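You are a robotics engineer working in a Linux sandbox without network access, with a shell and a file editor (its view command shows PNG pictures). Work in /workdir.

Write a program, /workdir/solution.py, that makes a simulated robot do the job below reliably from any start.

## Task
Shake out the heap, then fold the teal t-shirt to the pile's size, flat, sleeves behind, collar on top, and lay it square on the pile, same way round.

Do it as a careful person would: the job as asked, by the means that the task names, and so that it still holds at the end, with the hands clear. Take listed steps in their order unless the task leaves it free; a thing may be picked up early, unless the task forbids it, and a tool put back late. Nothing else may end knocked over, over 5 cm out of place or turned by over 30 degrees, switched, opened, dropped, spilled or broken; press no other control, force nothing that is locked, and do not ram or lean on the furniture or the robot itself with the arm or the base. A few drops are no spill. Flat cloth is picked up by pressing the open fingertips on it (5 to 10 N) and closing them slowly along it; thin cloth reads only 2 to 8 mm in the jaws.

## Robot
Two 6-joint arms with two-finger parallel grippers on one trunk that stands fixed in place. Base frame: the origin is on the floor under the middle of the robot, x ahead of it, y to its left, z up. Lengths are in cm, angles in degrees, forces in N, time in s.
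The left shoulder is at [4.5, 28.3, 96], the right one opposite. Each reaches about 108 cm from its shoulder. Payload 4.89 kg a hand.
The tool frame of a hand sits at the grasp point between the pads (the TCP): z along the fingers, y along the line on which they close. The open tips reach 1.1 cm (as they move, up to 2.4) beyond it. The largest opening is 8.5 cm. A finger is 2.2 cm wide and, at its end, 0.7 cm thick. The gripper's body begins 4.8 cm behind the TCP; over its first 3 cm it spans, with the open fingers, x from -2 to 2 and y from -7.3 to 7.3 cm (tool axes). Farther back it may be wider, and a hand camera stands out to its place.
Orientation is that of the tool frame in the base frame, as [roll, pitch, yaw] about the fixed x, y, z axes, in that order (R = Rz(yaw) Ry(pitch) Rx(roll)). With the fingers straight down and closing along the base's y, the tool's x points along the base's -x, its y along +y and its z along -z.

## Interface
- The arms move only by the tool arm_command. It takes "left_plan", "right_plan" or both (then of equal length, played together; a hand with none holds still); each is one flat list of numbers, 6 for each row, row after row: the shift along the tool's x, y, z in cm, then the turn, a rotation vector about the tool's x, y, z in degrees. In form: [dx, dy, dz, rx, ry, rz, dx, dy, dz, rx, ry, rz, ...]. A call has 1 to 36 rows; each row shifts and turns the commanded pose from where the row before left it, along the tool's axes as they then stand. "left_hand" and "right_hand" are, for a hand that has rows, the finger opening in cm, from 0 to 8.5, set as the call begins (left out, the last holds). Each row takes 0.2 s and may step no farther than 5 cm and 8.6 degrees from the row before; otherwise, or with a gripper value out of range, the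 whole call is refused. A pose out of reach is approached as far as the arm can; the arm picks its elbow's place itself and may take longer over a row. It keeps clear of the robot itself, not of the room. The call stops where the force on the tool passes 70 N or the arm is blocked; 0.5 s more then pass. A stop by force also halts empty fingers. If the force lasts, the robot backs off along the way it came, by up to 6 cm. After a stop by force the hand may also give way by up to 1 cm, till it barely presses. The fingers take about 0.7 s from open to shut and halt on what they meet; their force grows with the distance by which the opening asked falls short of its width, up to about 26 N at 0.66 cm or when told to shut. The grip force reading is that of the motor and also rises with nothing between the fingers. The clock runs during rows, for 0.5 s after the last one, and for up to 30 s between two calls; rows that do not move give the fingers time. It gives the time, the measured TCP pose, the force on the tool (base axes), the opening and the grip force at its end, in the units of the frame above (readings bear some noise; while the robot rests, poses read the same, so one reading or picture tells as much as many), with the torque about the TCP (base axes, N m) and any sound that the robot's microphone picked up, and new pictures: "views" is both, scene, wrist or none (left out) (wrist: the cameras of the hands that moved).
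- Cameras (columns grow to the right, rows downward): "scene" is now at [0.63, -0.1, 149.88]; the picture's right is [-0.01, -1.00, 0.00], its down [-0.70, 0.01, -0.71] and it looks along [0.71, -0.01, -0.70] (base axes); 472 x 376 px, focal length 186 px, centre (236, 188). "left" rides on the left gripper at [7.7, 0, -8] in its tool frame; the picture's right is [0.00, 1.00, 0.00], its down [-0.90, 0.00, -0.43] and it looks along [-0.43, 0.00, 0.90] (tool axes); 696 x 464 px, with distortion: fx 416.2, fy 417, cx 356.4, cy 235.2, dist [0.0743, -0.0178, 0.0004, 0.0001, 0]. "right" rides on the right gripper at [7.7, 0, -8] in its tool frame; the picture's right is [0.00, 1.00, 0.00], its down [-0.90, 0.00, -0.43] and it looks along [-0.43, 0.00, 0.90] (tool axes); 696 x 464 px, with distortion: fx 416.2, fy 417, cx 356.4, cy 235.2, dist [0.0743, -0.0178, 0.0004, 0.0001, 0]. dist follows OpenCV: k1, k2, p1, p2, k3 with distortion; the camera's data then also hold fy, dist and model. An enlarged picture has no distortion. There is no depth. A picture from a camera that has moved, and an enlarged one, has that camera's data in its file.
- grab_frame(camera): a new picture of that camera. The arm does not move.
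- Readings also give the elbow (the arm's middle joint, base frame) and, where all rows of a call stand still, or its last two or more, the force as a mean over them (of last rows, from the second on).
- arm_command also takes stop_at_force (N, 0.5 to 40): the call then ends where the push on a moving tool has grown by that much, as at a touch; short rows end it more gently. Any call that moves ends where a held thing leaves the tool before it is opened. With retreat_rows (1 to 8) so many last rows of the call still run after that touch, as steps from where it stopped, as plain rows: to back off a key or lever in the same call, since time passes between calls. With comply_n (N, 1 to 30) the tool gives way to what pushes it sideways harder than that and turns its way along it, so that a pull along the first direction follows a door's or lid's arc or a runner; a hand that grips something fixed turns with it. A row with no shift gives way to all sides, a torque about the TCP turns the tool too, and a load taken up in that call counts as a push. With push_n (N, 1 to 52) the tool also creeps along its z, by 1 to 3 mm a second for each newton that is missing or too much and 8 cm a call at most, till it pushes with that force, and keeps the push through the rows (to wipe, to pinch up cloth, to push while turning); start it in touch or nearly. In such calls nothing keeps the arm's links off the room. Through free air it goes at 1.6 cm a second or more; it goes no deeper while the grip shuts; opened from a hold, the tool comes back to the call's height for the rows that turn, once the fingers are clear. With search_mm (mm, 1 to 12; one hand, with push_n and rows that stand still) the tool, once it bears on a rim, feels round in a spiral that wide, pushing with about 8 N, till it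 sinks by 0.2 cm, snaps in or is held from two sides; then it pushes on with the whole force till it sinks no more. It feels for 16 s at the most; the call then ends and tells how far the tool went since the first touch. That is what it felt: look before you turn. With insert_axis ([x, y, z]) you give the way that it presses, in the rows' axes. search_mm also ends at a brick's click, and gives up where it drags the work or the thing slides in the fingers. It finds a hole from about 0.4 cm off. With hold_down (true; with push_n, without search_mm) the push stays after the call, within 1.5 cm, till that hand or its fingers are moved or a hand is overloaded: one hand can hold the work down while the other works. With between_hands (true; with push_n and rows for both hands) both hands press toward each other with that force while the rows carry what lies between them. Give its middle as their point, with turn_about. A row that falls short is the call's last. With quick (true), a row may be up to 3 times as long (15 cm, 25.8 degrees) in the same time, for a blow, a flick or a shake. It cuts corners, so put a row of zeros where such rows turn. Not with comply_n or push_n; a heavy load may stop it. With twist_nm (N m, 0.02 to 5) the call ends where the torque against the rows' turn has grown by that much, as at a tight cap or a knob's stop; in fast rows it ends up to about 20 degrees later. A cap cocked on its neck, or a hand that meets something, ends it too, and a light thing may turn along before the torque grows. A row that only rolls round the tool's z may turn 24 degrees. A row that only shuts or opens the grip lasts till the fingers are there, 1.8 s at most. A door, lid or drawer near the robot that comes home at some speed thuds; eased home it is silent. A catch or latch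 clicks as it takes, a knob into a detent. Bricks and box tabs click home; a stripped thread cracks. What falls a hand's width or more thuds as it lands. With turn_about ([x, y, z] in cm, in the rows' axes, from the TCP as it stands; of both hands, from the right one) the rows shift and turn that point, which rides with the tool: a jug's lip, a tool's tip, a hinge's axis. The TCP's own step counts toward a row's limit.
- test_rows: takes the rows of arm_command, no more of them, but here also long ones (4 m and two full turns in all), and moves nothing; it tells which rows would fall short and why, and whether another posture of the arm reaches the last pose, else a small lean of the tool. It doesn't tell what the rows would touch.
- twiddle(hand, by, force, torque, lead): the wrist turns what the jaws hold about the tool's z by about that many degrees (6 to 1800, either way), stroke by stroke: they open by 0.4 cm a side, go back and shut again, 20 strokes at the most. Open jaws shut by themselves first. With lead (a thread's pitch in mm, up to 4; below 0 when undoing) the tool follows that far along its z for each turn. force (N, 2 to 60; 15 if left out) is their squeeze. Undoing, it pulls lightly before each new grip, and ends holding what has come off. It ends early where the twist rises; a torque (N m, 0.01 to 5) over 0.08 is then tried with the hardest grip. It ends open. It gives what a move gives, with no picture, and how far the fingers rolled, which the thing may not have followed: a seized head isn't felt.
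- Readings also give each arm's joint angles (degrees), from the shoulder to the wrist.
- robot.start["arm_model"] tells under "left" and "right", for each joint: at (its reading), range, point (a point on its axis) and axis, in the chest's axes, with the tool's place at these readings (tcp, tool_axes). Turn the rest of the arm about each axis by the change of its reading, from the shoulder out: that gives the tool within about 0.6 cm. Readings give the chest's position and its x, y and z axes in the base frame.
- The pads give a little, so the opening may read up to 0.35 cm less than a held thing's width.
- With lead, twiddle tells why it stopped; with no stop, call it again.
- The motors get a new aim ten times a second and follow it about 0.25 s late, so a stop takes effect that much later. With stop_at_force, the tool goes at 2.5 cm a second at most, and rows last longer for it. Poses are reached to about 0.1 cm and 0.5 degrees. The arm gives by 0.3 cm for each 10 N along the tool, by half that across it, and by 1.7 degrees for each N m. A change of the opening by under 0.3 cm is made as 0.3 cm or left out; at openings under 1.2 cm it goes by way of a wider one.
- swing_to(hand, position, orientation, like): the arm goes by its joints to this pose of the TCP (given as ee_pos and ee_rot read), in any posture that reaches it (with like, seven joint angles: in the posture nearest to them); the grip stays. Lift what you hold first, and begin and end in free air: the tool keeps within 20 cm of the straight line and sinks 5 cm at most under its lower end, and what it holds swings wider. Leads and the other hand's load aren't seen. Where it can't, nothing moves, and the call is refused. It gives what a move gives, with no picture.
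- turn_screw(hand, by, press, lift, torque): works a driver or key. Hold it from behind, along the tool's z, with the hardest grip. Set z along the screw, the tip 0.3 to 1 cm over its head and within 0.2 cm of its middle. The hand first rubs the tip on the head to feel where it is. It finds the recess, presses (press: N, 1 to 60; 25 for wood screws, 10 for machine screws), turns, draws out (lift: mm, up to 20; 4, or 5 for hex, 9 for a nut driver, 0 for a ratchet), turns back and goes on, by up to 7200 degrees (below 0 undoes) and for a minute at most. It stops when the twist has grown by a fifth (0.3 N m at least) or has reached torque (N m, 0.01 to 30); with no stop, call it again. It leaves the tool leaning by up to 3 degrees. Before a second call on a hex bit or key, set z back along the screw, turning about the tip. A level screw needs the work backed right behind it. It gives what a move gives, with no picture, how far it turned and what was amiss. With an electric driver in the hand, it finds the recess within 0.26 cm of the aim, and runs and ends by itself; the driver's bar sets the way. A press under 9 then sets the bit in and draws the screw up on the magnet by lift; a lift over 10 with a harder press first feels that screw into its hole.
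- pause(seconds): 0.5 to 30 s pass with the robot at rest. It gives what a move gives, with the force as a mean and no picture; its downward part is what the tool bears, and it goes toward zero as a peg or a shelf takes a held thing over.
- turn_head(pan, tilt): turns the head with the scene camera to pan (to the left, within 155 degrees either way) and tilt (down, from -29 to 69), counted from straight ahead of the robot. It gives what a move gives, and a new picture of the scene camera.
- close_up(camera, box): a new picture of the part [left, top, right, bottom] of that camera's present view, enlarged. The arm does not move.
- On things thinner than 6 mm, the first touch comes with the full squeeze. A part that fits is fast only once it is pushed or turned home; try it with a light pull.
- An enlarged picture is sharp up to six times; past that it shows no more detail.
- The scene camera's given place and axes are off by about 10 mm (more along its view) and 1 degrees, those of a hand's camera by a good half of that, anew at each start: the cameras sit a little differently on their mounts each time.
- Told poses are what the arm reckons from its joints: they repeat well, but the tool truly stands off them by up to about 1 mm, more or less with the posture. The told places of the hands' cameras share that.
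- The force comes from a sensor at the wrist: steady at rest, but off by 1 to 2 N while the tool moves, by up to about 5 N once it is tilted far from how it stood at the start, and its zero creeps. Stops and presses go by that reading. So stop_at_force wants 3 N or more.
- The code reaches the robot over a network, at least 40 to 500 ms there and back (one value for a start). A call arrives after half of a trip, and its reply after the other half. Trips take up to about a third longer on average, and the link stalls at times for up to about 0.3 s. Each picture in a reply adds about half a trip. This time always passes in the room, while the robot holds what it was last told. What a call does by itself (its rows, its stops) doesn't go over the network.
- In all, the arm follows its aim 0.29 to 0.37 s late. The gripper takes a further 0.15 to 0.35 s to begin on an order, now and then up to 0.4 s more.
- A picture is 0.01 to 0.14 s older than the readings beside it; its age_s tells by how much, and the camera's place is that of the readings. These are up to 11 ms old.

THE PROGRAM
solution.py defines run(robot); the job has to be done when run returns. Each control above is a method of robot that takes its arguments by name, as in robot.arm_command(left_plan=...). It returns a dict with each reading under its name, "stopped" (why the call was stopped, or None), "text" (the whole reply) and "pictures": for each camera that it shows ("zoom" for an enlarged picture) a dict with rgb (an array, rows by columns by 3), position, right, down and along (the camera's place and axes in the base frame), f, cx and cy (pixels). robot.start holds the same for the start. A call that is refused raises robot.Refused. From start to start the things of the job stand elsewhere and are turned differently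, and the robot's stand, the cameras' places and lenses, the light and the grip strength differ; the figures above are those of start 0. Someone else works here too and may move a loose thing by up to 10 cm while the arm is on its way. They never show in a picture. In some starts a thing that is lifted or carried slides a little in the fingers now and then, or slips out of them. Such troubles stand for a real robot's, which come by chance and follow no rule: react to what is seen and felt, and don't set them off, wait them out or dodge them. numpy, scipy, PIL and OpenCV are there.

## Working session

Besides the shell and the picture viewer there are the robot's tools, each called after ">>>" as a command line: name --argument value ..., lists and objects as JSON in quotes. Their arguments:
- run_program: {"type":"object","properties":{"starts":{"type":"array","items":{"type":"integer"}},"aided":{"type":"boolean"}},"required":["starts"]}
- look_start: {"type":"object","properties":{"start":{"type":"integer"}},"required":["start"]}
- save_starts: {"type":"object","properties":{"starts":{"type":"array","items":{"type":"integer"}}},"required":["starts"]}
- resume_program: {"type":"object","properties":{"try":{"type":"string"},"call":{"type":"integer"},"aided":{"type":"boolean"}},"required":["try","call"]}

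Start 0 reads:
t: 0.0
left_ee_pos: [63.66, 22.33, 105.69]
left_ee_rot: [180.0, 0.0, 179.9]
left_ft_force: [0.0, 0.0, 0.0]
left_wrist_torque: [0.0, 0.0, 0.0]
left_width: 8.52
left_finger_force: 0.1
left_joint angles: [6.1, 14.8, 0.0, 85.8, 100.6, 90.0, 6.1]
left_elbow: [16.7, 40.09, 137.09]
right_ee_pos: [56.51, -26.43, 106.87]
right_ee_rot: [-180.0, 0.0, -180.0]
right_ft_force: [0.0, 0.0, 0.0]
right_wrist_torque: [0.0, 0.0, 0.0]
right_width: 8.52
right_finger_force: 0.0
right_joint angles: [2.5, 3.5, 0.0, 97.3, 100.8, 90.0, 2.5]
right_elbow: [8.6, -41.19, 138.41]
chest position: [-0.01, -0.01, 96.0]
chest axes: [[1.0, -0.0004, 0.0], [0.0004, 1.0, 0.0], [0.0, 0.0, 1.0]]
head pan, tilt: [-0.6, 44.7]
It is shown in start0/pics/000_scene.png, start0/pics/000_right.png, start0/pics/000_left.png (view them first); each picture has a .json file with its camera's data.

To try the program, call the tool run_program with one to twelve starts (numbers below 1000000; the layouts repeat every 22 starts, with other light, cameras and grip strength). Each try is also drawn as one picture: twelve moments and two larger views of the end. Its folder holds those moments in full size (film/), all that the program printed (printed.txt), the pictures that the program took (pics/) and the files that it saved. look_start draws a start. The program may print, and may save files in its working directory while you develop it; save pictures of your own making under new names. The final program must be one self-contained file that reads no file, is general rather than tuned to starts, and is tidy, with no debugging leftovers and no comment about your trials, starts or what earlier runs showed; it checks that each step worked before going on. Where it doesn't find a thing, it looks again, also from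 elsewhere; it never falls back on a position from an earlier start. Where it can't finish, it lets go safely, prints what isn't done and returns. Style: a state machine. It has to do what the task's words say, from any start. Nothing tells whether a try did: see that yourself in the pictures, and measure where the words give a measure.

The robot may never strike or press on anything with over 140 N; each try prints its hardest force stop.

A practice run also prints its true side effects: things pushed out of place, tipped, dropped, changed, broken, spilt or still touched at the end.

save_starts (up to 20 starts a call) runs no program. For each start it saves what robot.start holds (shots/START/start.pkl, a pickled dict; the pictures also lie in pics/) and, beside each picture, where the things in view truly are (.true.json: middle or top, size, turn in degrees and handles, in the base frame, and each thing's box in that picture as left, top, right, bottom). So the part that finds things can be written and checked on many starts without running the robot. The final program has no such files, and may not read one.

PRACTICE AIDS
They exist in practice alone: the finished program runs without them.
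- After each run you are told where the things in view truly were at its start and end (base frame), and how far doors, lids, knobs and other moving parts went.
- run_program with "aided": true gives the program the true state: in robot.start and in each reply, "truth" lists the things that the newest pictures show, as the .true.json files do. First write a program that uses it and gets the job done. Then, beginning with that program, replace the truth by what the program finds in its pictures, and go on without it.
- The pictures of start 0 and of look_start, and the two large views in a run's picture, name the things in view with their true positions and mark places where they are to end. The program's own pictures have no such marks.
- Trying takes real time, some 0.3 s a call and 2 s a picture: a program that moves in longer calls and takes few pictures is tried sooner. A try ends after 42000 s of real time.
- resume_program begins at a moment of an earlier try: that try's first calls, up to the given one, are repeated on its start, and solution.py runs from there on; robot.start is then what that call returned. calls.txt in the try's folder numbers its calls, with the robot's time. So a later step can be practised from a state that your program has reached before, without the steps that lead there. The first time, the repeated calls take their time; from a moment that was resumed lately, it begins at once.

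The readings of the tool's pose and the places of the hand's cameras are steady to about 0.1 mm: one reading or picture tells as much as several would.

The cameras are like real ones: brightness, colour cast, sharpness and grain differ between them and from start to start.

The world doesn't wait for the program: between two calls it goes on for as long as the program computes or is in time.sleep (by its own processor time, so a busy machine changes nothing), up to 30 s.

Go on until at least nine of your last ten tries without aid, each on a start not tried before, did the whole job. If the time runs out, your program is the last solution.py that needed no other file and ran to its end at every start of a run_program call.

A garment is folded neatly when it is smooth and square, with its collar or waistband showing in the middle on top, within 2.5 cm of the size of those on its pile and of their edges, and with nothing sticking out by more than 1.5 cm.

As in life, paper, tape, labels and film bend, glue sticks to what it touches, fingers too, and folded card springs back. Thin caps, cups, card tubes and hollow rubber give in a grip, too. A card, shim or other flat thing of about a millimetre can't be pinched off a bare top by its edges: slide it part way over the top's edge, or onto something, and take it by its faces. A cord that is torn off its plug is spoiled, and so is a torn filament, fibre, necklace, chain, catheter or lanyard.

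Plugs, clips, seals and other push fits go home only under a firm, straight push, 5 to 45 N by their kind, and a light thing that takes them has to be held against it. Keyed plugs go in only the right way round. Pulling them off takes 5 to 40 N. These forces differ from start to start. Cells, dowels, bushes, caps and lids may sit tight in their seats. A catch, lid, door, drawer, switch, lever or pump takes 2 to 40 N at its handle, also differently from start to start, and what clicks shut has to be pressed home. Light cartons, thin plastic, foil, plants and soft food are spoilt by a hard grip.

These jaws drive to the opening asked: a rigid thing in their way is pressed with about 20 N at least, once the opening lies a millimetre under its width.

```bash
cd /workdir; ls -laR . | head -50; cat start0/pics/*.json; nproc; free -g; python3 -c "import cv2, numpy, scipy; print(cv2.__version__, numpy.__version__, scipy.__version__)"; pip list 2>/dev/null
```

```text
.:
total 16
drwxr-xr-x  4 agent agent 4096 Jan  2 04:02 .
drwxr-xr-x 22 root  root  4096 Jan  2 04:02 ..
drwxr-xr-x  2 agent agent 4096 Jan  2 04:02 pics
drwxr-xr-x  3 agent agent 4096 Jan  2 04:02 start0

./pics:
total 8
drwxr-xr-x 2 agent agent 4096 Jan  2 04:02 .
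drwxr-xr-x 4 agent agent 4096 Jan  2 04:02 ..

./start0:
total 12
drwxr-xr-x 3 agent agent 4096 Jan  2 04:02 .
drwxr-xr-x 4 agent agent 4096 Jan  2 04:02 ..
drwxr-xr-x 2 agent agent 4096 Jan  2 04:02 pics

./start0/pics:
total 1136
drwxr-xr-x 2 agent agent   4096 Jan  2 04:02 .
drwxr-xr-x 3 agent agent   4096 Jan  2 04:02 ..
-rw-r--r-- 1 agent agent    272 Jan  1  1970 000_left.json
-rw-r--r-- 1 agent agent 423331 Jan  1  1970 000_left.png
-rw-r--r-- 1 agent agent    272 Jan  1  1970 000_right.json
-rw-r--r-- 1 agent agent 410511 Jan  1  1970 000_right.png
-rw-r--r-- 1 agent agent    195 Jan  1  1970 000_scene.json
-rw-r--r-- 1 agent agent 302406 Jan  1  1970 000_scene.png
{"position": [56.01, 22.41, 113.51], "right": [0.0023, 1.0, -0.0002], "down": [0.9025, -0.002, 0.4307], "along": [0.4307, -0.0012, -0.9025], "f": 416.2, "cx": 356.4, "cy": 235.2, "fy": 417.0, "dist": [0.0743, -0.0178, 0.0004, 0.0001, 0], "model": "radial", "age_s": 0.109}{"position": [48.76, -26.44, 114.97], "right": [0.0016, 1.0, -0.001], "down": [0.9027, -0.001, 0.4302], "along": [0.4302, -0.0016, -0.9027], "f": 416.2, "cx": 356.4, "cy": 235.2, "fy": 417.0, "dist": [0.0743, -0.0178, 0.0004, 0.0001, 0], "model": "radial", "age_s": 0.122}{"position": [0.63, -0.1, 149.88], "right": [-0.0107, -0.9999, 0.0], "down": [-0.7033, 0.0075, -0.7108], "along": [0.7108, -0.0076, -0.7034], "f": 186.2, "cx": 236.0, "cy": 188.0, "age_s": 0.119}2
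               total        used        free      shared  buff/cache   available
Mem:               3           0           3           0           0           3
Swap:              0           0           0
4.12.0 2.3.5 1.16.1
```

View /workdir/start0/pics/000_scene.png

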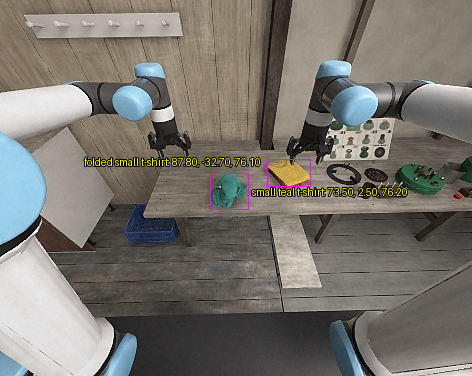

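View /workdir/start0/pics/000_right.png

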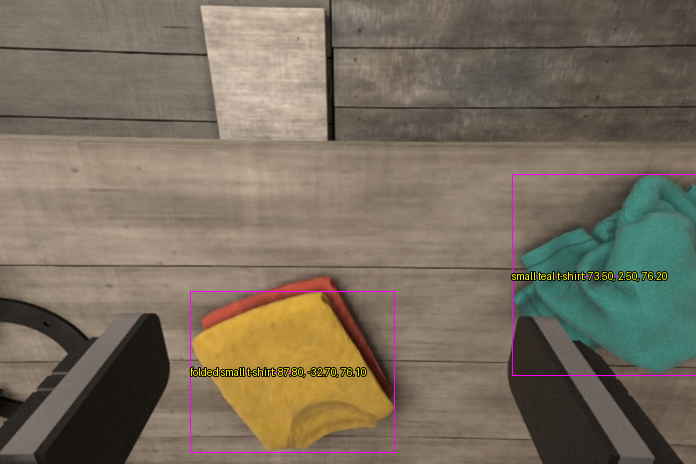

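View /workdir/start0/pics/000_left.png

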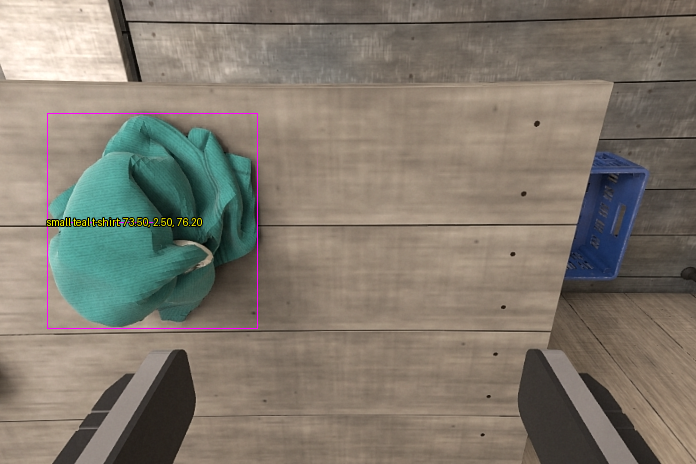

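>>> save_starts --starts '[0,1,2,3,4,5,6,7,8,9,10,11]'

```text
shots/0: start.pkl, pics/000_scene.true.json, pics/000_right.true.json, pics/000_left.true.json
shots/1: start.pkl, pics/000_scene.true.json, pics/000_right.true.json, pics/000_left.true.json
shots/2: start.pkl, pics/000_scene.true.json, pics/000_right.true.json, pics/000_left.true.json
shots/3: start.pkl, pics/000_scene.true.json, pics/000_right.true.json, pics/000_left.true.json
shots/4: start.pkl, pics/000_scene.true.json, pics/000_right.true.json, pics/000_left.true.json
shots/5: start.pkl, pics/000_scene.true.json, pics/000_right.true.json, pics/000_left.true.json
shots/6: start.pkl, pics/000_scene.true.json, pics/000_right.true.json, pics/000_left.true.json
shots/7: start.pkl, pics/000_scene.true.json, pics/000_right.true.json, pics/000_left.true.json
shots/8: start.pkl, pics/000_scene.true.json, pics/000_right.true.json, pics/000_left.true.json
shots/9: start.pkl, pics/000_scene.true.json, pics/000_right.true.json, pics/000_left.true.json
shots/10: start.pkl, pics/000_scene.true.json, pics/000_right.true.json, pics/000_left.true.json
shots/11: start.pkl, pics/000_scene.true.json, pics/000_right.true.json, pics/000_left.true.json
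```

>>> look_start --start 1

```text
t: 0.0
left_ee_pos: [57.68, 24.68, 99.18]
left_ee_rot: [180.0, 0.0, -180.0]
left_ft_force: [0.0, 0.0, 0.0]
left_wrist_torque: [0.0, 0.0, 0.0]
left_width: 8.52
left_finger_force: 0.0
left_joint angles: [4.2, 8.7, 0.0, 103.3, 112.0, 90.0, 4.3]
left_elbow: [12.4, 40.8, 138.0]
right_ee_pos: [67.13, -32.92, 98.24]
right_ee_rot: [-180.0, 0.1, 180.0]
right_ft_force: [0.0, 0.0, 0.0]
right_wrist_torque: [0.0, 0.0, 0.0]
right_width: 8.52
right_finger_force: 0.0
right_joint angles: [-4.1, 18.7, 0.0, 91.9, 110.7, 90.0, -4.1]
right_elbow: [19.61, -42.3, 136.3]
chest position: [-0.02, 0.01, 96.0]
chest axes: [[1.0, -0.0004, 0.0], [0.0004, 1.0, 0.0], [0.0, 0.0, 1.0]]
head pan, tilt: [16.7, 35.4]
pictures: runs/002_start1/pics/000_scene.png, runs/002_start1/pics/000_right.png, runs/002_start1/pics/000_left.png
```

```bash
cd /workdir; ls . shots shots/0 shots/0/pics runs; cat shots/0/pics/*.true.json; echo; for i in 0 1 2 3 4 5 6 7 8 9 10 11; do echo $i; cat shots/$i/pics/000_scene.true.json; echo; done; python3 -c "
import pickle
s=pickle.load(open('shots/0/start.pkl','rb'))
for k,v in s.items():
    if k!='pictures': print(k,':',v)
for k,v in s['pictures'].items(): print(k,{a:b for a,b in v.items() if a!='rgb'})
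"
```

```text
.:
pics
runs
shots
start0

runs:
002_start1

shots:
0
1
10
11
2
3
4
5
6
7
8
9

shots/0:
pics
start.pkl

shots/0/pics:
000_left.json
000_left.png
000_left.true.json
000_right.json
000_right.png
000_right.true.json
000_scene.json
000_scene.png
000_scene.true.json
{"time_s": 0.0, "things": [{"name": "small teal t-shirt", "centre": [73.5, 2.5, 76.2], "corners": [[77.1, -7.9, 73.9], [85.4, 2.4, 73.2], [66.5, 12.0, 73.4], [62.6, 2.2, 74.2]], "top_z": 84.5, "own_corners": [[67.4, 2.1, 73.1], [70.9, 1.5, 73.2], [76.9, -6.7, 73.1], [68.4, 10.0, 73.1]], "lies_open": 0.21, "neck": [83.2, 0.7, 73.2], "box": [47, 113, 257, 328]}, {"name": "folded small t-shirt", "centre": [87.8, -32.7, 76.1], "size": [18.9, 22.9, 2.1], "yaw": -66.0, "tilt": 0, "foot_top_z": [75.1, 77.2]}]}{"time_s": 0.0, "things": [{"name": "small teal t-shirt", "centre": [73.5, 2.5, 76.2], "corners": [[77.1, -7.9, 73.9], [85.4, 2.4, 73.2], [66.5, 12.0, 73.4], [62.6, 2.2, 74.2]], "top_z": 84.5, "own_corners": [[67.4, 2.1, 73.1], [70.9, 1.5, 73.2], [76.9, -6.7, 73.1], [68.4, 10.0, 73.1]], "lies_open": 0.21, "neck": [83.2, 0.7, 73.2], "box": [512, 174, 722, 375]}, {"name": "folded small t-shirt", "centre": [87.8, -32.7, 76.1], "size": [18.9, 22.9, 2.1], "yaw": -66.0, "tilt": 0, "foot_top_z": [75.1, 77.2], "box": [190, 291, 394, 452]}]}{"time_s": 0.0, "things": [{"name": "small teal t-shirt", "centre": [73.5, 2.5, 76.2], "corners": [[77.1, -7.9, 73.9], [85.4, 2.4, 73.2], [66.5, 12.0, 73.4], [62.6, 2.2, 74.2]], "top_z": 84.5, "own_corners": [[67.4, 2.1, 73.1], [70.9, 1.5, 73.2], [76.9, -6.7, 73.1], [68.4, 10.0, 73.1]], "lies_open": 0.21, "neck": [83.2, 0.7, 73.2], "box": [210, 173, 248, 209]}, {"name": "folded small t-shirt", "centre": [87.8, -32.7, 76.1], "size": [18.9, 22.9, 2.1], "yaw": -66.0, "tilt": 0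, "foot_top_z": [75.1, 77.2], "box": [267, 159, 310, 186]}]}
0
{"time_s": 0.0, "things": [{"name": "small teal t-shirt", "centre": [73.5, 2.5, 76.2], "corners": [[77.1, -7.9, 73.9], [85.4, 2.4, 73.2], [66.5, 12.0, 73.4], [62.6, 2.2, 74.2]], "top_z": 84.5, "own_corners": [[67.4, 2.1, 73.1], [70.9, 1.5, 73.2], [76.9, -6.7, 73.1], [68.4, 10.0, 73.1]], "lies_open": 0.21, "neck": [83.2, 0.7, 73.2], "box": [210, 173, 248, 209]}, {"name": "folded small t-shirt", "centre": [87.8, -32.7, 76.1], "size": [18.9, 22.9, 2.1], "yaw": -66.0, "tilt": 0, "foot_top_z": [75.1, 77.2], "box": [267, 159, 310, 186]}]}
1
{"time_s": 0.0, "things": [{"name": "small teal t-shirt", "centre": [73.5, 2.5, 76.2], "corners": [[77.1, -7.9, 73.9], [85.4, 2.4, 73.2], [66.5, 12.0, 73.4], [62.6, 2.2, 74.2]], "top_z": 84.5, "own_corners": [[67.4, 2.1, 73.1], [70.9, 1.5, 73.2], [76.9, -6.7, 73.1], [68.4, 10.0, 73.1]], "lies_open": 0.21, "neck": [83.2, 0.7, 73.2], "box": [253, 215, 298, 254]}, {"name": "folded small t-shirt", "centre": [90.4, -28.5, 76.1], "size": [18.9, 22.9, 2.1], "yaw": -109.0, "tilt": 0, "foot_top_z": [75.1, 77.2], "box": [319, 206, 364, 244]}, {"name": "folded small t-shirt", "centre": [90.2, -27.9, 74.0], "size": [18.9, 22.9, 2.1], "yaw": -112.0, "tilt": 0, "foot_top_z": [72.8, 75.2], "box": [316, 211, 353, 247]}, {"name": "narrow chimney", "centre": [70.0, -70.5, 76.5], "size": [5.7, 5.7, 7.0], "yaw": -90.0, "tilt": 0, "foot_top_z": [73.0, 80.0], "box": [450, 269, 472, 293]}]}
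2
{"time_s": 0.0, "things": [{"name": "small teal t-shirt", "centre": [73.5, 2.5, 76.2], "corners": [[77.1, -7.9, 73.9], [85.4, 2.4, 73.2], [66.5, 12.0, 73.4], [62.6, 2.2, 74.2]], "top_z": 84.5, "own_corners": [[67.4, 2.1, 73.1], [70.9, 1.5, 73.2], [76.9, -6.7, 73.1], [68.4, 10.0, 73.1]], "lies_open": 0.21, "neck": [83.2, 0.7, 73.2], "box": [225, 217, 274, 263]}, {"name": "folded small t-shirt", "centre": [80.4, -31.4, 76.1], "size": [18.9, 22.9, 2.1], "yaw": -72.0, "tilt": 0, "foot_top_z": [75.1, 77.2], "box": [301, 216, 360, 256]}]}
3
{"time_s": 0.0, "things": [{"name": "small teal t-shirt", "centre": [73.5, 2.5, 76.2], "corners": [[77.1, -7.9, 73.9], [85.4, 2.4, 73.2], [66.5, 12.0, 73.4], [62.6, 2.2, 74.2]], "top_z": 84.5, "own_corners": [[67.4, 2.1, 73.1], [70.9, 1.5, 73.2], [76.9, -6.7, 73.1], [68.4, 10.0, 73.1]], "lies_open": 0.21, "neck": [83.2, 0.7, 73.2], "box": [232, 172, 269, 206]}, {"name": "folded small t-shirt", "centre": [77.6, -40.1, 76.1], "size": [18.9, 22.9, 2.1], "yaw": -88.0, "tilt": 0, "foot_top_z": [75.1, 77.2], "box": [309, 176, 350, 206]}, {"name": "folded small t-shirt", "centre": [77.4, -39.7, 74.0], "size": [18.9, 22.9, 2.1], "yaw": -91.0, "tilt": 0, "foot_top_z": [72.8, 75.2], "box": [307, 180, 346, 210]}]}
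4
{"time_s": 0.0, "things": [{"name": "small teal t-shirt", "centre": [73.5, 2.5, 76.2], "corners": [[77.1, -7.9, 73.9], [85.4, 2.4, 73.2], [66.5, 12.0, 73.4], [62.6, 2.2, 74.2]], "top_z": 84.5, "own_corners": [[67.3, 2.1, 73.1], [70.9, 1.6, 73.2], [76.9, -6.7, 73.1], [68.4, 10.0, 73.1]], "lies_open": 0.21, "neck": [83.2, 0.8, 73.2], "box": [248, 203, 296, 246]}, {"name": "folded small t-shirt", "centre": [82.7, -25.3, 76.1], "size": [18.9, 22.9, 2.1], "yaw": -83.0, "tilt": 0, "foot_top_z": [75.1, 77.2], "box": [313, 201, 364, 238]}, {"name": "folded small t-shirt", "centre": [82.7, -24.6, 74.0], "size": [18.9, 22.9, 2.1], "yaw": -85.0, "tilt": 0, "foot_top_z": [72.8, 75.2], "box": [311, 206, 361, 242]}]}
5
{"time_s": 0.0, "things": [{"name": "small teal t-shirt", "centre": [73.5, 2.5, 76.2], "corners": [[77.1, -7.9, 73.9], [85.4, 2.4, 73.2], [66.5, 12.0, 73.4], [62.6, 2.2, 74.2]], "top_z": 84.5, "own_corners": [[67.4, 2.1, 73.1], [70.9, 1.5, 73.2], [76.9, -6.7, 73.1], [68.4, 10.0, 73.1]], "lies_open": 0.21, "neck": [83.2, 0.7, 73.2], "box": [201, 171, 244, 211]}, {"name": "folded small t-shirt", "centre": [86.1, -32.7, 76.1], "size": [18.9, 22.9, 2.1], "yaw": -108.0, "tilt": 0, "foot_top_z": [75.1, 77.2], "box": [271, 159, 309, 191]}, {"name": "folded small t-shirt", "centre": [85.9, -32.2, 74.0], "size": [18.9, 22.9, 2.1], "yaw": -111.0, "tilt": 0, "foot_top_z": [72.8, 75.2], "box": [269, 164, 303, 195]}]}
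6
{"time_s": 0.0, "things": [{"name": "small teal t-shirt", "centre": [73.5, 2.5, 76.2], "corners": [[77.1, -7.9, 73.9], [85.4, 2.4, 73.2], [66.5, 12.0, 73.4], [62.6, 2.2, 74.2]], "top_z": 84.5, "own_corners": [[67.4, 2.1, 73.1], [70.9, 1.5, 73.2], [76.9, -6.7, 73.1], [68.4, 10.0, 73.1]], "lies_open": 0.21, "neck": [83.2, 0.7, 73.2], "box": [210, 172, 247, 207]}, {"name": "folded small t-shirt", "centre": [81.4, -38.6, 76.1], "size": [18.9, 22.9, 2.1], "yaw": -113.0, "tilt": 0, "foot_top_z": [75.1, 77.2], "box": [282, 164, 317, 193]}, {"name": "folded small t-shirt", "centre": [81.2, -37.7, 74.0], "size": [18.9, 22.9, 2.1], "yaw": -116.0, "tilt": 0, "foot_top_z": [72.8, 75.2], "box": [279, 168, 311, 197]}]}
7
{"time_s": 0.0, "things": [{"name": "small teal t-shirt", "centre": [73.5, 2.5, 76.2], "corners": [[77.1, -7.9, 73.9], [85.4, 2.4, 73.2], [66.5, 12.0, 73.4], [62.6, 2.2, 74.2]], "top_z": 84.5, "own_corners": [[67.3, 2.1, 73.1], [70.9, 1.6, 73.2], [76.9, -6.7, 73.1], [68.4, 10.0, 73.1]], "lies_open": 0.21, "neck": [83.2, 0.8, 73.2], "box": [241, 220, 286, 262]}, {"name": "folded small t-shirt", "centre": [80.0, -27.6, 76.1], "size": [18.9, 22.9, 2.1], "yaw": -112.0, "tilt": 0, "foot_top_z": [75.1, 77.2], "box": [305, 220, 350, 261]}, {"name": "folded small t-shirt", "centre": [79.9, -26.8, 74.0], "size": [18.9, 22.9, 2.1], "yaw": -114.0, "tilt": 0, "foot_top_z": [72.8, 75.2], "box": [302, 228, 341, 265]}]}
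8
{"time_s": 0.0, "things": [{"name": "small teal t-shirt", "centre": [73.5, 2.5, 76.2], "corners": [[77.1, -7.9, 73.9], [85.4, 2.4, 73.2], [66.5, 12.0, 73.4], [62.6, 2.2, 74.2]], "top_z": 84.5, "own_corners": [[67.4, 2.1, 73.1], [70.9, 1.5, 73.2], [76.9, -6.7, 73.1], [68.4, 10.0, 73.1]], "lies_open": 0.21, "neck": [83.2, 0.7, 73.2], "box": [211, 172, 252, 211]}, {"name": "folded small t-shirt", "centre": [85.6, -36.2, 76.1], "size": [18.9, 22.9, 2.1], "yaw": -71.0, "tilt": 0, "foot_top_z": [75.1, 77.2], "box": [283, 164, 328, 191]}, {"name": "folded small t-shirt", "centre": [85.4, -35.6, 74.0], "size": [18.9, 22.9, 2.1], "yaw": -74.0, "tilt": 0, "foot_top_z": [72.8, 75.2], "box": [281, 171, 327, 195]}]}
9
{"time_s": 0.0, "things": [{"name": "small teal t-shirt", "centre": [73.5, 2.5, 76.2], "corners": [[77.1, -7.9, 73.9], [85.4, 2.4, 73.2], [66.5, 12.0, 73.4], [62.6, 2.2, 74.2]], "top_z": 84.5, "own_corners": [[67.4, 2.1, 73.1], [70.9, 1.5, 73.2], [76.9, -6.7, 73.1], [68.4, 10.0, 73.1]], "lies_open": 0.21, "neck": [83.2, 0.7, 73.2], "box": [197, 216, 238, 257]}, {"name": "folded small t-shirt", "centre": [86.0, -31.2, 76.1], "size": [18.9, 22.9, 2.1], "yaw": -79.0, "tilt": 0, "foot_top_z": [75.1, 77.2], "box": [257, 200, 301, 229]}, {"name": "folded small t-shirt", "centre": [86.0, -30.3, 74.0], "size": [18.9, 22.9, 2.1], "yaw": -82.0, "tilt": 0, "foot_top_z": [72.8, 75.2], "box": [256, 208, 299, 233]}]}
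10
{"time_s": 0.0, "things": [{"name": "small teal t-shirt", "centre": [73.5, 2.5, 76.2], "corners": [[77.1, -7.9, 73.9], [85.4, 2.4, 73.2], [66.5, 12.0, 73.4], [62.6, 2.2, 74.2]], "top_z": 84.5, "own_corners": [[67.3, 2.1, 73.1], [70.9, 1.6, 73.2], [76.9, -6.7, 73.1], [68.4, 10.0, 73.1]], "lies_open": 0.21, "neck": [83.2, 0.8, 73.2], "box": [231, 212, 271, 250]}, {"name": "folded small t-shirt", "centre": [82.4, -38.3, 76.1], "size": [18.9, 22.9, 2.1], "yaw": -94.0, "tilt": 0, "foot_top_z": [75.1, 77.2], "box": [309, 210, 351, 242]}, {"name": "folded small t-shirt", "centre": [82.3, -38.4, 74.0], "size": [18.9, 22.9, 2.1], "yaw": -97.0, "tilt": 0, "foot_top_z": [72.8, 75.2], "box": [308, 213, 348, 246]}]}
11
{"time_s": 0.0, "things": [{"name": "small teal t-shirt", "centre": [73.5, 2.5, 76.2], "corners": [[77.1, -7.9, 73.9], [85.4, 2.4, 73.2], [66.5, 12.0, 73.4], [62.6, 2.2, 74.2]], "top_z": 84.5, "own_corners": [[67.4, 2.1, 73.1], [70.9, 1.5, 73.2], [76.9, -6.7, 73.1], [68.4, 10.0, 73.1]], "lies_open": 0.21, "neck": [83.2, 0.7, 73.2], "box": [241, 203, 280, 239]}, {"name": "folded small t-shirt", "centre": [83.0, -40.9, 76.1], "size": [18.9, 22.9, 2.1], "yaw": -98.0, "tilt": 0, "foot_top_z": [75.1, 77.2], "box": [326, 204, 364, 238]}, {"name": "folded small t-shirt", "centre": [82.8, -41.1, 74.0], "size": [18.9, 22.9, 2.1], "yaw": -101.0, "tilt": 0, "foot_top_z": [72.8, 75.2], "box": [324, 207, 361, 242]}]}
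stopped : None
text : t: 0.0
left_ee_pos: [63.66, 22.33, 105.69]
left_ee_rot: [180.0, 0.0, 179.9]
left_ft_force: [0.0, 0.0, 0.0]
left_wrist_torque: [0.0, 0.0, 0.0]
left_width: 8.52
left_finger_force: 0.1
left_joint angles: [6.1, 14.8, 0.0, 85.8, 100.6, 90.0, 6.1]
left_elbow: [16.7, 40.09, 137.09]
right_ee_pos: [56.51, -26.43, 106.87]
right_ee_rot: [-180.0, 0.0, -180.0]
right_ft_force: [0.0, 0.0, 0.0]
right_wrist_torque: [0.0, 0.0, 0.0]
right_width: 8.52
right_finger_force: 0.0
right_joint angles: [2.5, 3.5, 0.0, 97.3, 100.8, 90.0, 2.5]
right_elbow: [8.6, -41.19, 138.41]
chest position: [-0.01, -0.01, 96.0]
chest axes: [[1.0, -0.0004, 0.0], [0.0004, 1.0, 0.0], [0.0, 0.0, 1.0]]
head pan, tilt: [-0.6, 44.7]
t : 0.0
left_ee_pos : [63.66, 22.33, 105.69]
left_ee_rot : [180.0, 0.0, 179.9]
left_ft_force : [0.0, 0.0, 0.0]
left_wrist_torque : [0.0, 0.0, 0.0]
left_width : 8.52
left_finger_force : 0.1
left_joint angles : [6.1, 14.8, 0.0, 85.8, 100.6, 90.0, 6.1]
left_elbow : [16.7, 40.09, 137.09]
right_ee_pos : [56.51, -26.43, 106.87]
right_ee_rot : [-180.0, 0.0, -180.0]
right_ft_force : [0.0, 0.0, 0.0]
right_wrist_torque : [0.0, 0.0, 0.0]
right_width : 8.52
right_finger_force : 0.0
right_joint angles : [2.5, 3.5, 0.0, 97.3, 100.8, 90.0, 2.5]
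right_elbow : [8.6, -41.19, 138.41]
chest position : [-0.01, -0.01, 96.0]
chest axes : [[1.0, -0.0004, 0.0], [0.0004, 1.0, 0.0], [0.0, 0.0, 1.0]]
head pan, tilt : [-0.6, 44.7]
arm_model : {'left': {'at': [6.11, 14.8, 0.0, 85.76, 100.6, 90.03, 6.07], 'range': [[-170.0, 170.0], [-95.0, 112.0], [0.0, 0.0], [2.0, 164.0], [-66.0, 273.0], [-170.0, 170.0], [-175.0, 175.0]], 'point': [[6.0, 42.0, 0.0], [4.53, 28.28, 0.0], [4.53, 28.28, 0.0], [16.72, 40.15, 41.09], [55.04, 36.04, 33.9], [53.69, 23.42, 33.9], [63.64, 22.36, 23.91]], 'axis': [[0.0, 0.0, -1.0], [0.1065, 0.9943, 0.0], [0.0, 0.0, 0.0], [0.1065, 0.9943, 0.0], [-0.1065, -0.9943, 0.0], [0.9943, -0.1065, 0.0006], [-0.0006, -0.0004, 1.0]], 'slides': [False, False, False, False, False, False, False], 'tcp': [63.65, 22.36, 9.7], 'tool_axes': [[-1.0, 0.0007, -0.0006], [0.0007, 1.0, 0.0004], [0.0006, 0.0004, -1.0]]}, 'right': {'at': [2.48, 3.51, 0.0, 97.27, 100.8, 90.01, 2.5], 'range': [[-170.0, 170.0], [-95.0, 112.0], [0.0, 0.0], [2.0, 164.0], [-66.0, 273.0], [-170.0, 170.0], [-175.0, 175.0]], 'point': [[6.0, -42.0, 0.0], [5.4, -28.21, 0.0], [5.4, -28.21, 0.0], [8.57, -41.19, 42.42], [47.04, -39.52, 35.08], [46.49, -26.83, 35.08], [56.49, -26.4, 25.09]], 'axis': [[0.0, 0.0, 1.0], [-0.0433, 0.9991, 0.0], [0.0, 0.0, 0.0], [-0.0433, 0.9991, 0.0], [0.0433, -0.9991, 0.0], [-0.9991, -0.0433, -0.0002], [0.0003, -0.0001, -1.0]], 'slides': [False, False, False, False, False, False, False], 'tcp': [56.49, -26.4, 10.88], 'tool_axes': [[-1.0, 0.0004, -0.0003], [0.0004, 1.0, -0.0001], [0.0003, -0.0001, -1.0]]}}
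scene {'position': array([ 6.3000e-01, -1.0000e-01,  1.4988e+02]), 'right': array([-0.0107, -0.9999,  0.    ]), 'down': array([-0.7033,  0.0075, -0.7108]), 'along': array([ 0.7108, -0.0076, -0.7034]), 'f': 186.2, 'cx': 236.0, 'cy': 188.0, 'age_s': 0.119}
right {'position': array([ 48.76, -26.44, 114.97]), 'right': array([ 0.0016,  1.    , -0.001 ]), 'down': array([ 0.9027, -0.001 ,  0.4302]), 'along': array([ 0.4302, -0.0016, -0.9027]), 'f': 416.2, 'cx': 356.4, 'cy': 235.2, 'fy': 417.0, 'dist': array([ 0.0743, -0.0178,  0.0004,  0.0001,  0.    ]), 'model': 'radial', 'age_s': 0.122}
left {'position': array([ 56.01,  22.41, 113.51]), 'right': array([ 2.3e-03,  1.0e+00, -2.0e-04]), 'down': array([ 0.9025, -0.002 ,  0.4307]), 'along': array([ 0.4307, -0.0012, -0.9025]), 'f': 416.2, 'cx': 356.4, 'cy': 235.2, 'fy': 417.0, 'dist': array([ 0.0743, -0.0178,  0.0004,  0.0001,  0.    ]), 'model': 'radial', 'age_s': 0.109}
```

View /workdir/runs/002_start1/pics/000_scene.png

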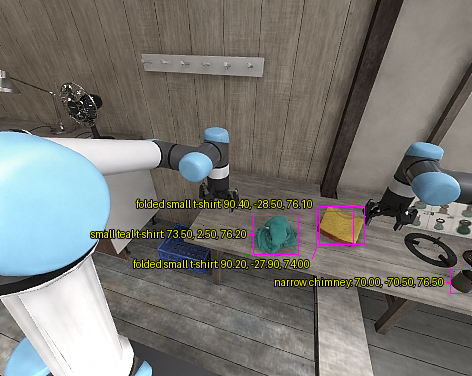

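>>> save_starts --starts '[12,13,14,15,16,17,18,19,20,21]'

```text
shots/12: start.pkl, pics/000_scene.true.json, pics/000_right.true.json, pics/000_left.true.json
shots/13: start.pkl, pics/000_scene.true.json, pics/000_right.true.json, pics/000_left.true.json
shots/14: start.pkl, pics/000_scene.true.json, pics/000_right.true.json, pics/000_left.true.json
shots/15: start.pkl, pics/000_scene.true.json, pics/000_right.true.json, pics/000_left.true.json
shots/16: start.pkl, pics/000_scene.true.json, pics/000_right.true.json, pics/000_left.true.json
shots/17: start.pkl, pics/000_scene.true.json, pics/000_right.true.json, pics/000_left.true.json
shots/18: start.pkl, pics/000_scene.true.json, pics/000_right.true.json, pics/000_left.true.json
shots/19: start.pkl, pics/000_scene.true.json, pics/000_right.true.json, pics/000_left.true.json
shots/20: start.pkl, pics/000_scene.true.json, pics/000_right.true.json, pics/000_left.true.json
shots/21: start.pkl, pics/000_scene.true.json, pics/000_right.true.json, pics/000_left.true.json
```

```bash
cd /workdir; python3 -c "
import pickle,json,cv2,numpy as np
ims=[]
for i in range(22):
    s=pickle.load(open(f'shots/{i}/start.pkl','rb'))
    t=json.load(open(f'shots/{i}/pics/000_scene.true.json'))['things']
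    print(i,t[0]['centre'],t[0]['neck'],t[1]['centre'],t[1]['yaw'],t[1]['size'],s['chest position'],s['head pan, tilt'],s['left_ee_pos'],s['right_ee_pos'],round(s['pictures']['scene']['f']),round(s['pictures']['left']['f']))
    if i<8:
        row=[cv2.resize(s['pictures'][c]['rgb'],(450,300)) for c in ('scene','left','right')]
        ims.append(np.hstack(row))
cv2.imwrite('pics/m0.png',np.vstack(ims[:4])[:,:,::-1])
cv2.imwrite('pics/m1.png',np.vstack(ims[4:])[:,:,::-1])
"
```

```text
0 [73.5, 2.5, 76.2] [83.2, 0.7, 73.2] [87.8, -32.7, 76.1] -66.0 [18.9, 22.9, 2.1] [-0.01, -0.01, 96.0] [-0.6, 44.7] [63.66, 22.33, 105.69] [56.51, -26.43, 106.87] 186 416
1 [73.5, 2.5, 76.2] [83.2, 0.7, 73.2] [90.4, -28.5, 76.1] -109.0 [18.9, 22.9, 2.1] [-0.02, 0.01, 96.0] [16.7, 35.4] [57.68, 24.68, 99.18] [67.13, -32.92, 98.24] 207 416
2 [73.5, 2.5, 76.2] [83.2, 0.7, 73.2] [80.4, -31.4, 76.1] -72.0 [18.9, 22.9, 2.1] [0.01, 0.01, 95.99] [6.0, 35.8] [62.23, 30.8, 105.65] [49.23, -26.74, 107.2] 243 416
3 [73.5, 2.5, 76.2] [83.2, 0.7, 73.2] [77.6, -40.1, 76.1] -88.0 [18.9, 22.9, 2.1] [0.0, 0.01, 95.99] [7.2, 46.7] [54.23, 26.68, 98.43] [59.71, -25.3, 101.83] 183 416
4 [73.5, 2.5, 76.2] [83.2, 0.8, 73.2] [82.7, -25.3, 76.1] -83.0 [18.9, 22.9, 2.1] [-0.0, -0.02, 96.0] [11.2, 37.2] [53.2, 17.65, 104.32] [61.87, -21.69, 96.52] 229 416
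5 [73.5, 2.5, 76.2] [83.2, 0.7, 73.2] [86.1, -32.7, 76.1] -108.0 [18.9, 22.9, 2.1] [-0.0, -0.01, 96.0] [-1.0, 45.1] [65.78, 31.34, 101.13] [66.27, -22.61, 106.03] 224 416
6 [73.5, 2.5, 76.2] [83.2, 0.7, 73.2] [81.4, -38.6, 76.1] -113.0 [18.9, 22.9, 2.1] [0.0, -0.0, 95.98] [-2.0, 44.9] [60.64, 26.03, 97.63] [71.19, -27.32, 98.46] 190 416
7 [73.5, 2.5, 76.2] [83.2, 0.8, 73.2] [80.0, -27.6, 76.1] -112.0 [18.9, 22.9, 2.1] [-0.01, -0.0, 96.01] [10.7, 34.8] [55.36, 25.25, 106.44] [57.4, -21.03, 99.1] 217 416
8 [73.5, 2.5, 76.2] [83.2, 0.7, 73.2] [85.6, -36.2, 76.1] -71.0 [18.9, 22.9, 2.1] [0.01, -0.0, 95.99] [-0.5, 44.8] [53.38, 26.0, 106.21] [52.32, -20.1, 99.15] 211 416
9 [73.5, 2.5, 76.2] [83.2, 0.7, 73.2] [86.0, -31.2, 76.1] -79.0 [18.9, 22.9, 2.1] [-0.0, 0.0, 95.99] [-5.4, 34.7] [54.41, 26.44, 101.57] [59.54, -21.94, 105.81] 205 416
10 [73.5, 2.5, 76.2] [83.2, 0.8, 73.2] [82.4, -38.3, 76.1] -94.0 [18.9, 22.9, 2.1] [0.01, 0.0, 96.0] [6.8, 33.9] [66.27, 26.12, 96.76] [54.79, -29.72, 102.32] 194 416
11 [73.5, 2.5, 76.2] [83.2, 0.7, 73.2] [83.0, -40.9, 76.1] -98.0 [18.9, 22.9, 2.1] [0.0, 0.0, 96.0] [12.2, 37.2] [59.17, 19.92, 97.16] [60.17, -22.29, 103.29] 195 416
12 [73.5, 2.5, 76.2] [83.2, 0.7, 73.2] [79.3, -34.2, 76.1] -100.0 [18.9, 22.9, 2.1] [0.01, 0.0, 95.99] [1.5, 44.4] [68.57, 24.43, 101.38] [53.07, -18.1, 100.74] 197 416
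13 [73.5, 2.5, 76.2] [83.2, 0.8, 73.2] [78.5, -32.3, 76.1] -75.0 [18.9, 22.9, 2.1] [0.0, 0.0, 95.99] [-6.6, 45.6] [55.23, 28.31, 96.82] [54.3, -24.64, 97.85] 236 416
14 [73.5, 2.5, 76.2] [83.2, 0.7, 73.2] [90.1, -35.6, 76.1] -99.0 [18.9, 22.9, 2.1] [0.03, 0.0, 96.02] [-0.8, 45.0] [62.23, 25.45, 102.33] [68.24, -31.82, 97.72] 218 416
15 [73.5, 2.5, 76.2] [83.2, 0.7, 73.2] [83.3, -41.3, 76.1] -79.0 [18.9, 22.9, 2.1] [0.0, -0.01, 95.99] [-12.9, 48.4] [64.93, 24.44, 101.96] [57.93, -29.47, 105.24] 197 416
16 [73.5, 2.5, 76.2] [83.2, 0.7, 73.2] [81.2, -38.3, 76.1] -105.0 [18.9, 22.9, 2.1] [0.0, 0.01, 96.0] [8.8, 46.5] [57.97, 21.69, 104.97] [67.83, -34.19, 98.72] 244 416
17 [73.5, 2.5, 76.2] [83.2, 0.7, 73.2] [79.2, -39.8, 76.1] -107.0 [18.9, 22.9, 2.1] [0.01, 0.02, 96.0] [-4.8, 45.6] [69.46, 36.32, 103.41] [57.19, -21.98, 104.55] 181 416
18 [73.5, 2.5, 76.2] [83.2, 0.7, 73.2] [86.4, -30.3, 76.1] -112.0 [18.9, 22.9, 2.1] [-0.02, -0.02, 96.01] [0.6, 44.8] [69.26, 30.24, 101.23] [59.4, -27.38, 97.99] 232 416
19 [73.5, 2.5, 76.2] [83.2, 0.7, 73.2] [84.9, -24.6, 76.1] -86.0 [18.9, 22.9, 2.1] [0.01, 0.0, 96.0] [15.9, 49.7] [57.84, 23.4, 106.48] [59.47, -30.56, 100.8] 213 416Traceback (most recent call last):
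  File "<string>", line 7, in <module>
    print(i,t[0]['centre'],t[0]['neck'],t[1]['centre'],t[1]['yaw'],t[1]['size'],s['chest position'],s['head pan, tilt'],s['left_ee_pos'],s['right_ee_pos'],round(s['pictures']['scene']['f']),round(s['pictures']['left']['f']))
                                        ~^^^
IndexError: list index out of range
```

View /workdir/pics/m1.png

```text
The path /workdir/pics/m1.png does not exist. Please provide a valid path.
```

```bash
cd /workdir; cat shots/20/pics/000_scene.true.json; echo; cat shots/21/pics/000_scene.true.json; echo; python3 -c "
import pickle,json,cv2,numpy as np
ims=[]
for i in [2,5,7,9,13,16,20,21]:
    s=pickle.load(open(f'shots/{i}/start.pkl','rb'))
    row=[cv2.resize(s['pictures'][c]['rgb'],(450,300)) for c in ('scene','left','right')]
    ims.append(np.hstack(row))
cv2.imwrite('pics/m0.png',np.vstack(ims[:4])[:,:,::-1])
cv2.imwrite('pics/m1.png',np.vstack(ims[4:])[:,:,::-1])
"
```

```text
{"time_s": 0.0, "things": [{"name": "small teal t-shirt", "centre": [73.5, 2.5, 76.2], "corners": [[77.1, -7.9, 73.9], [85.4, 2.4, 73.2], [66.5, 12.0, 73.4], [62.6, 2.2, 74.2]], "top_z": 84.5, "own_corners": [[67.4, 2.1, 73.1], [70.9, 1.5, 73.2], [76.9, -6.7, 73.1], [68.4, 10.0, 73.1]], "lies_open": 0.21, "neck": [83.2, 0.7, 73.2], "box": [168, 197, 214, 242]}]}
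{"time_s": 0.0, "things": [{"name": "small teal t-shirt", "centre": [73.5, 2.5, 76.2], "corners": [[77.1, -7.9, 73.9], [85.4, 2.4, 73.2], [66.5, 12.0, 73.4], [62.6, 2.2, 74.2]], "top_z": 84.5, "own_corners": [[67.4, 2.1, 73.1], [70.9, 1.5, 73.2], [76.9, -6.7, 73.1], [68.4, 10.0, 73.1]], "lies_open": 0.21, "neck": [83.2, 0.7, 73.2], "box": [221, 176, 257, 210]}, {"name": "folded small t-shirt", "centre": [89.2, -25.5, 76.1], "size": [18.9, 22.9, 2.1], "yaw": -102.0, "tilt": 0, "foot_top_z": [75.1, 77.2], "box": [269, 165, 299, 190]}, {"name": "folded small t-shirt", "centre": [89.0, -25.4, 74.0], "size": [18.9, 22.9, 2.1], "yaw": -105.0, "tilt": 0, "foot_top_z": [72.8, 75.2], "box": [267, 168, 295, 194]}]}
```

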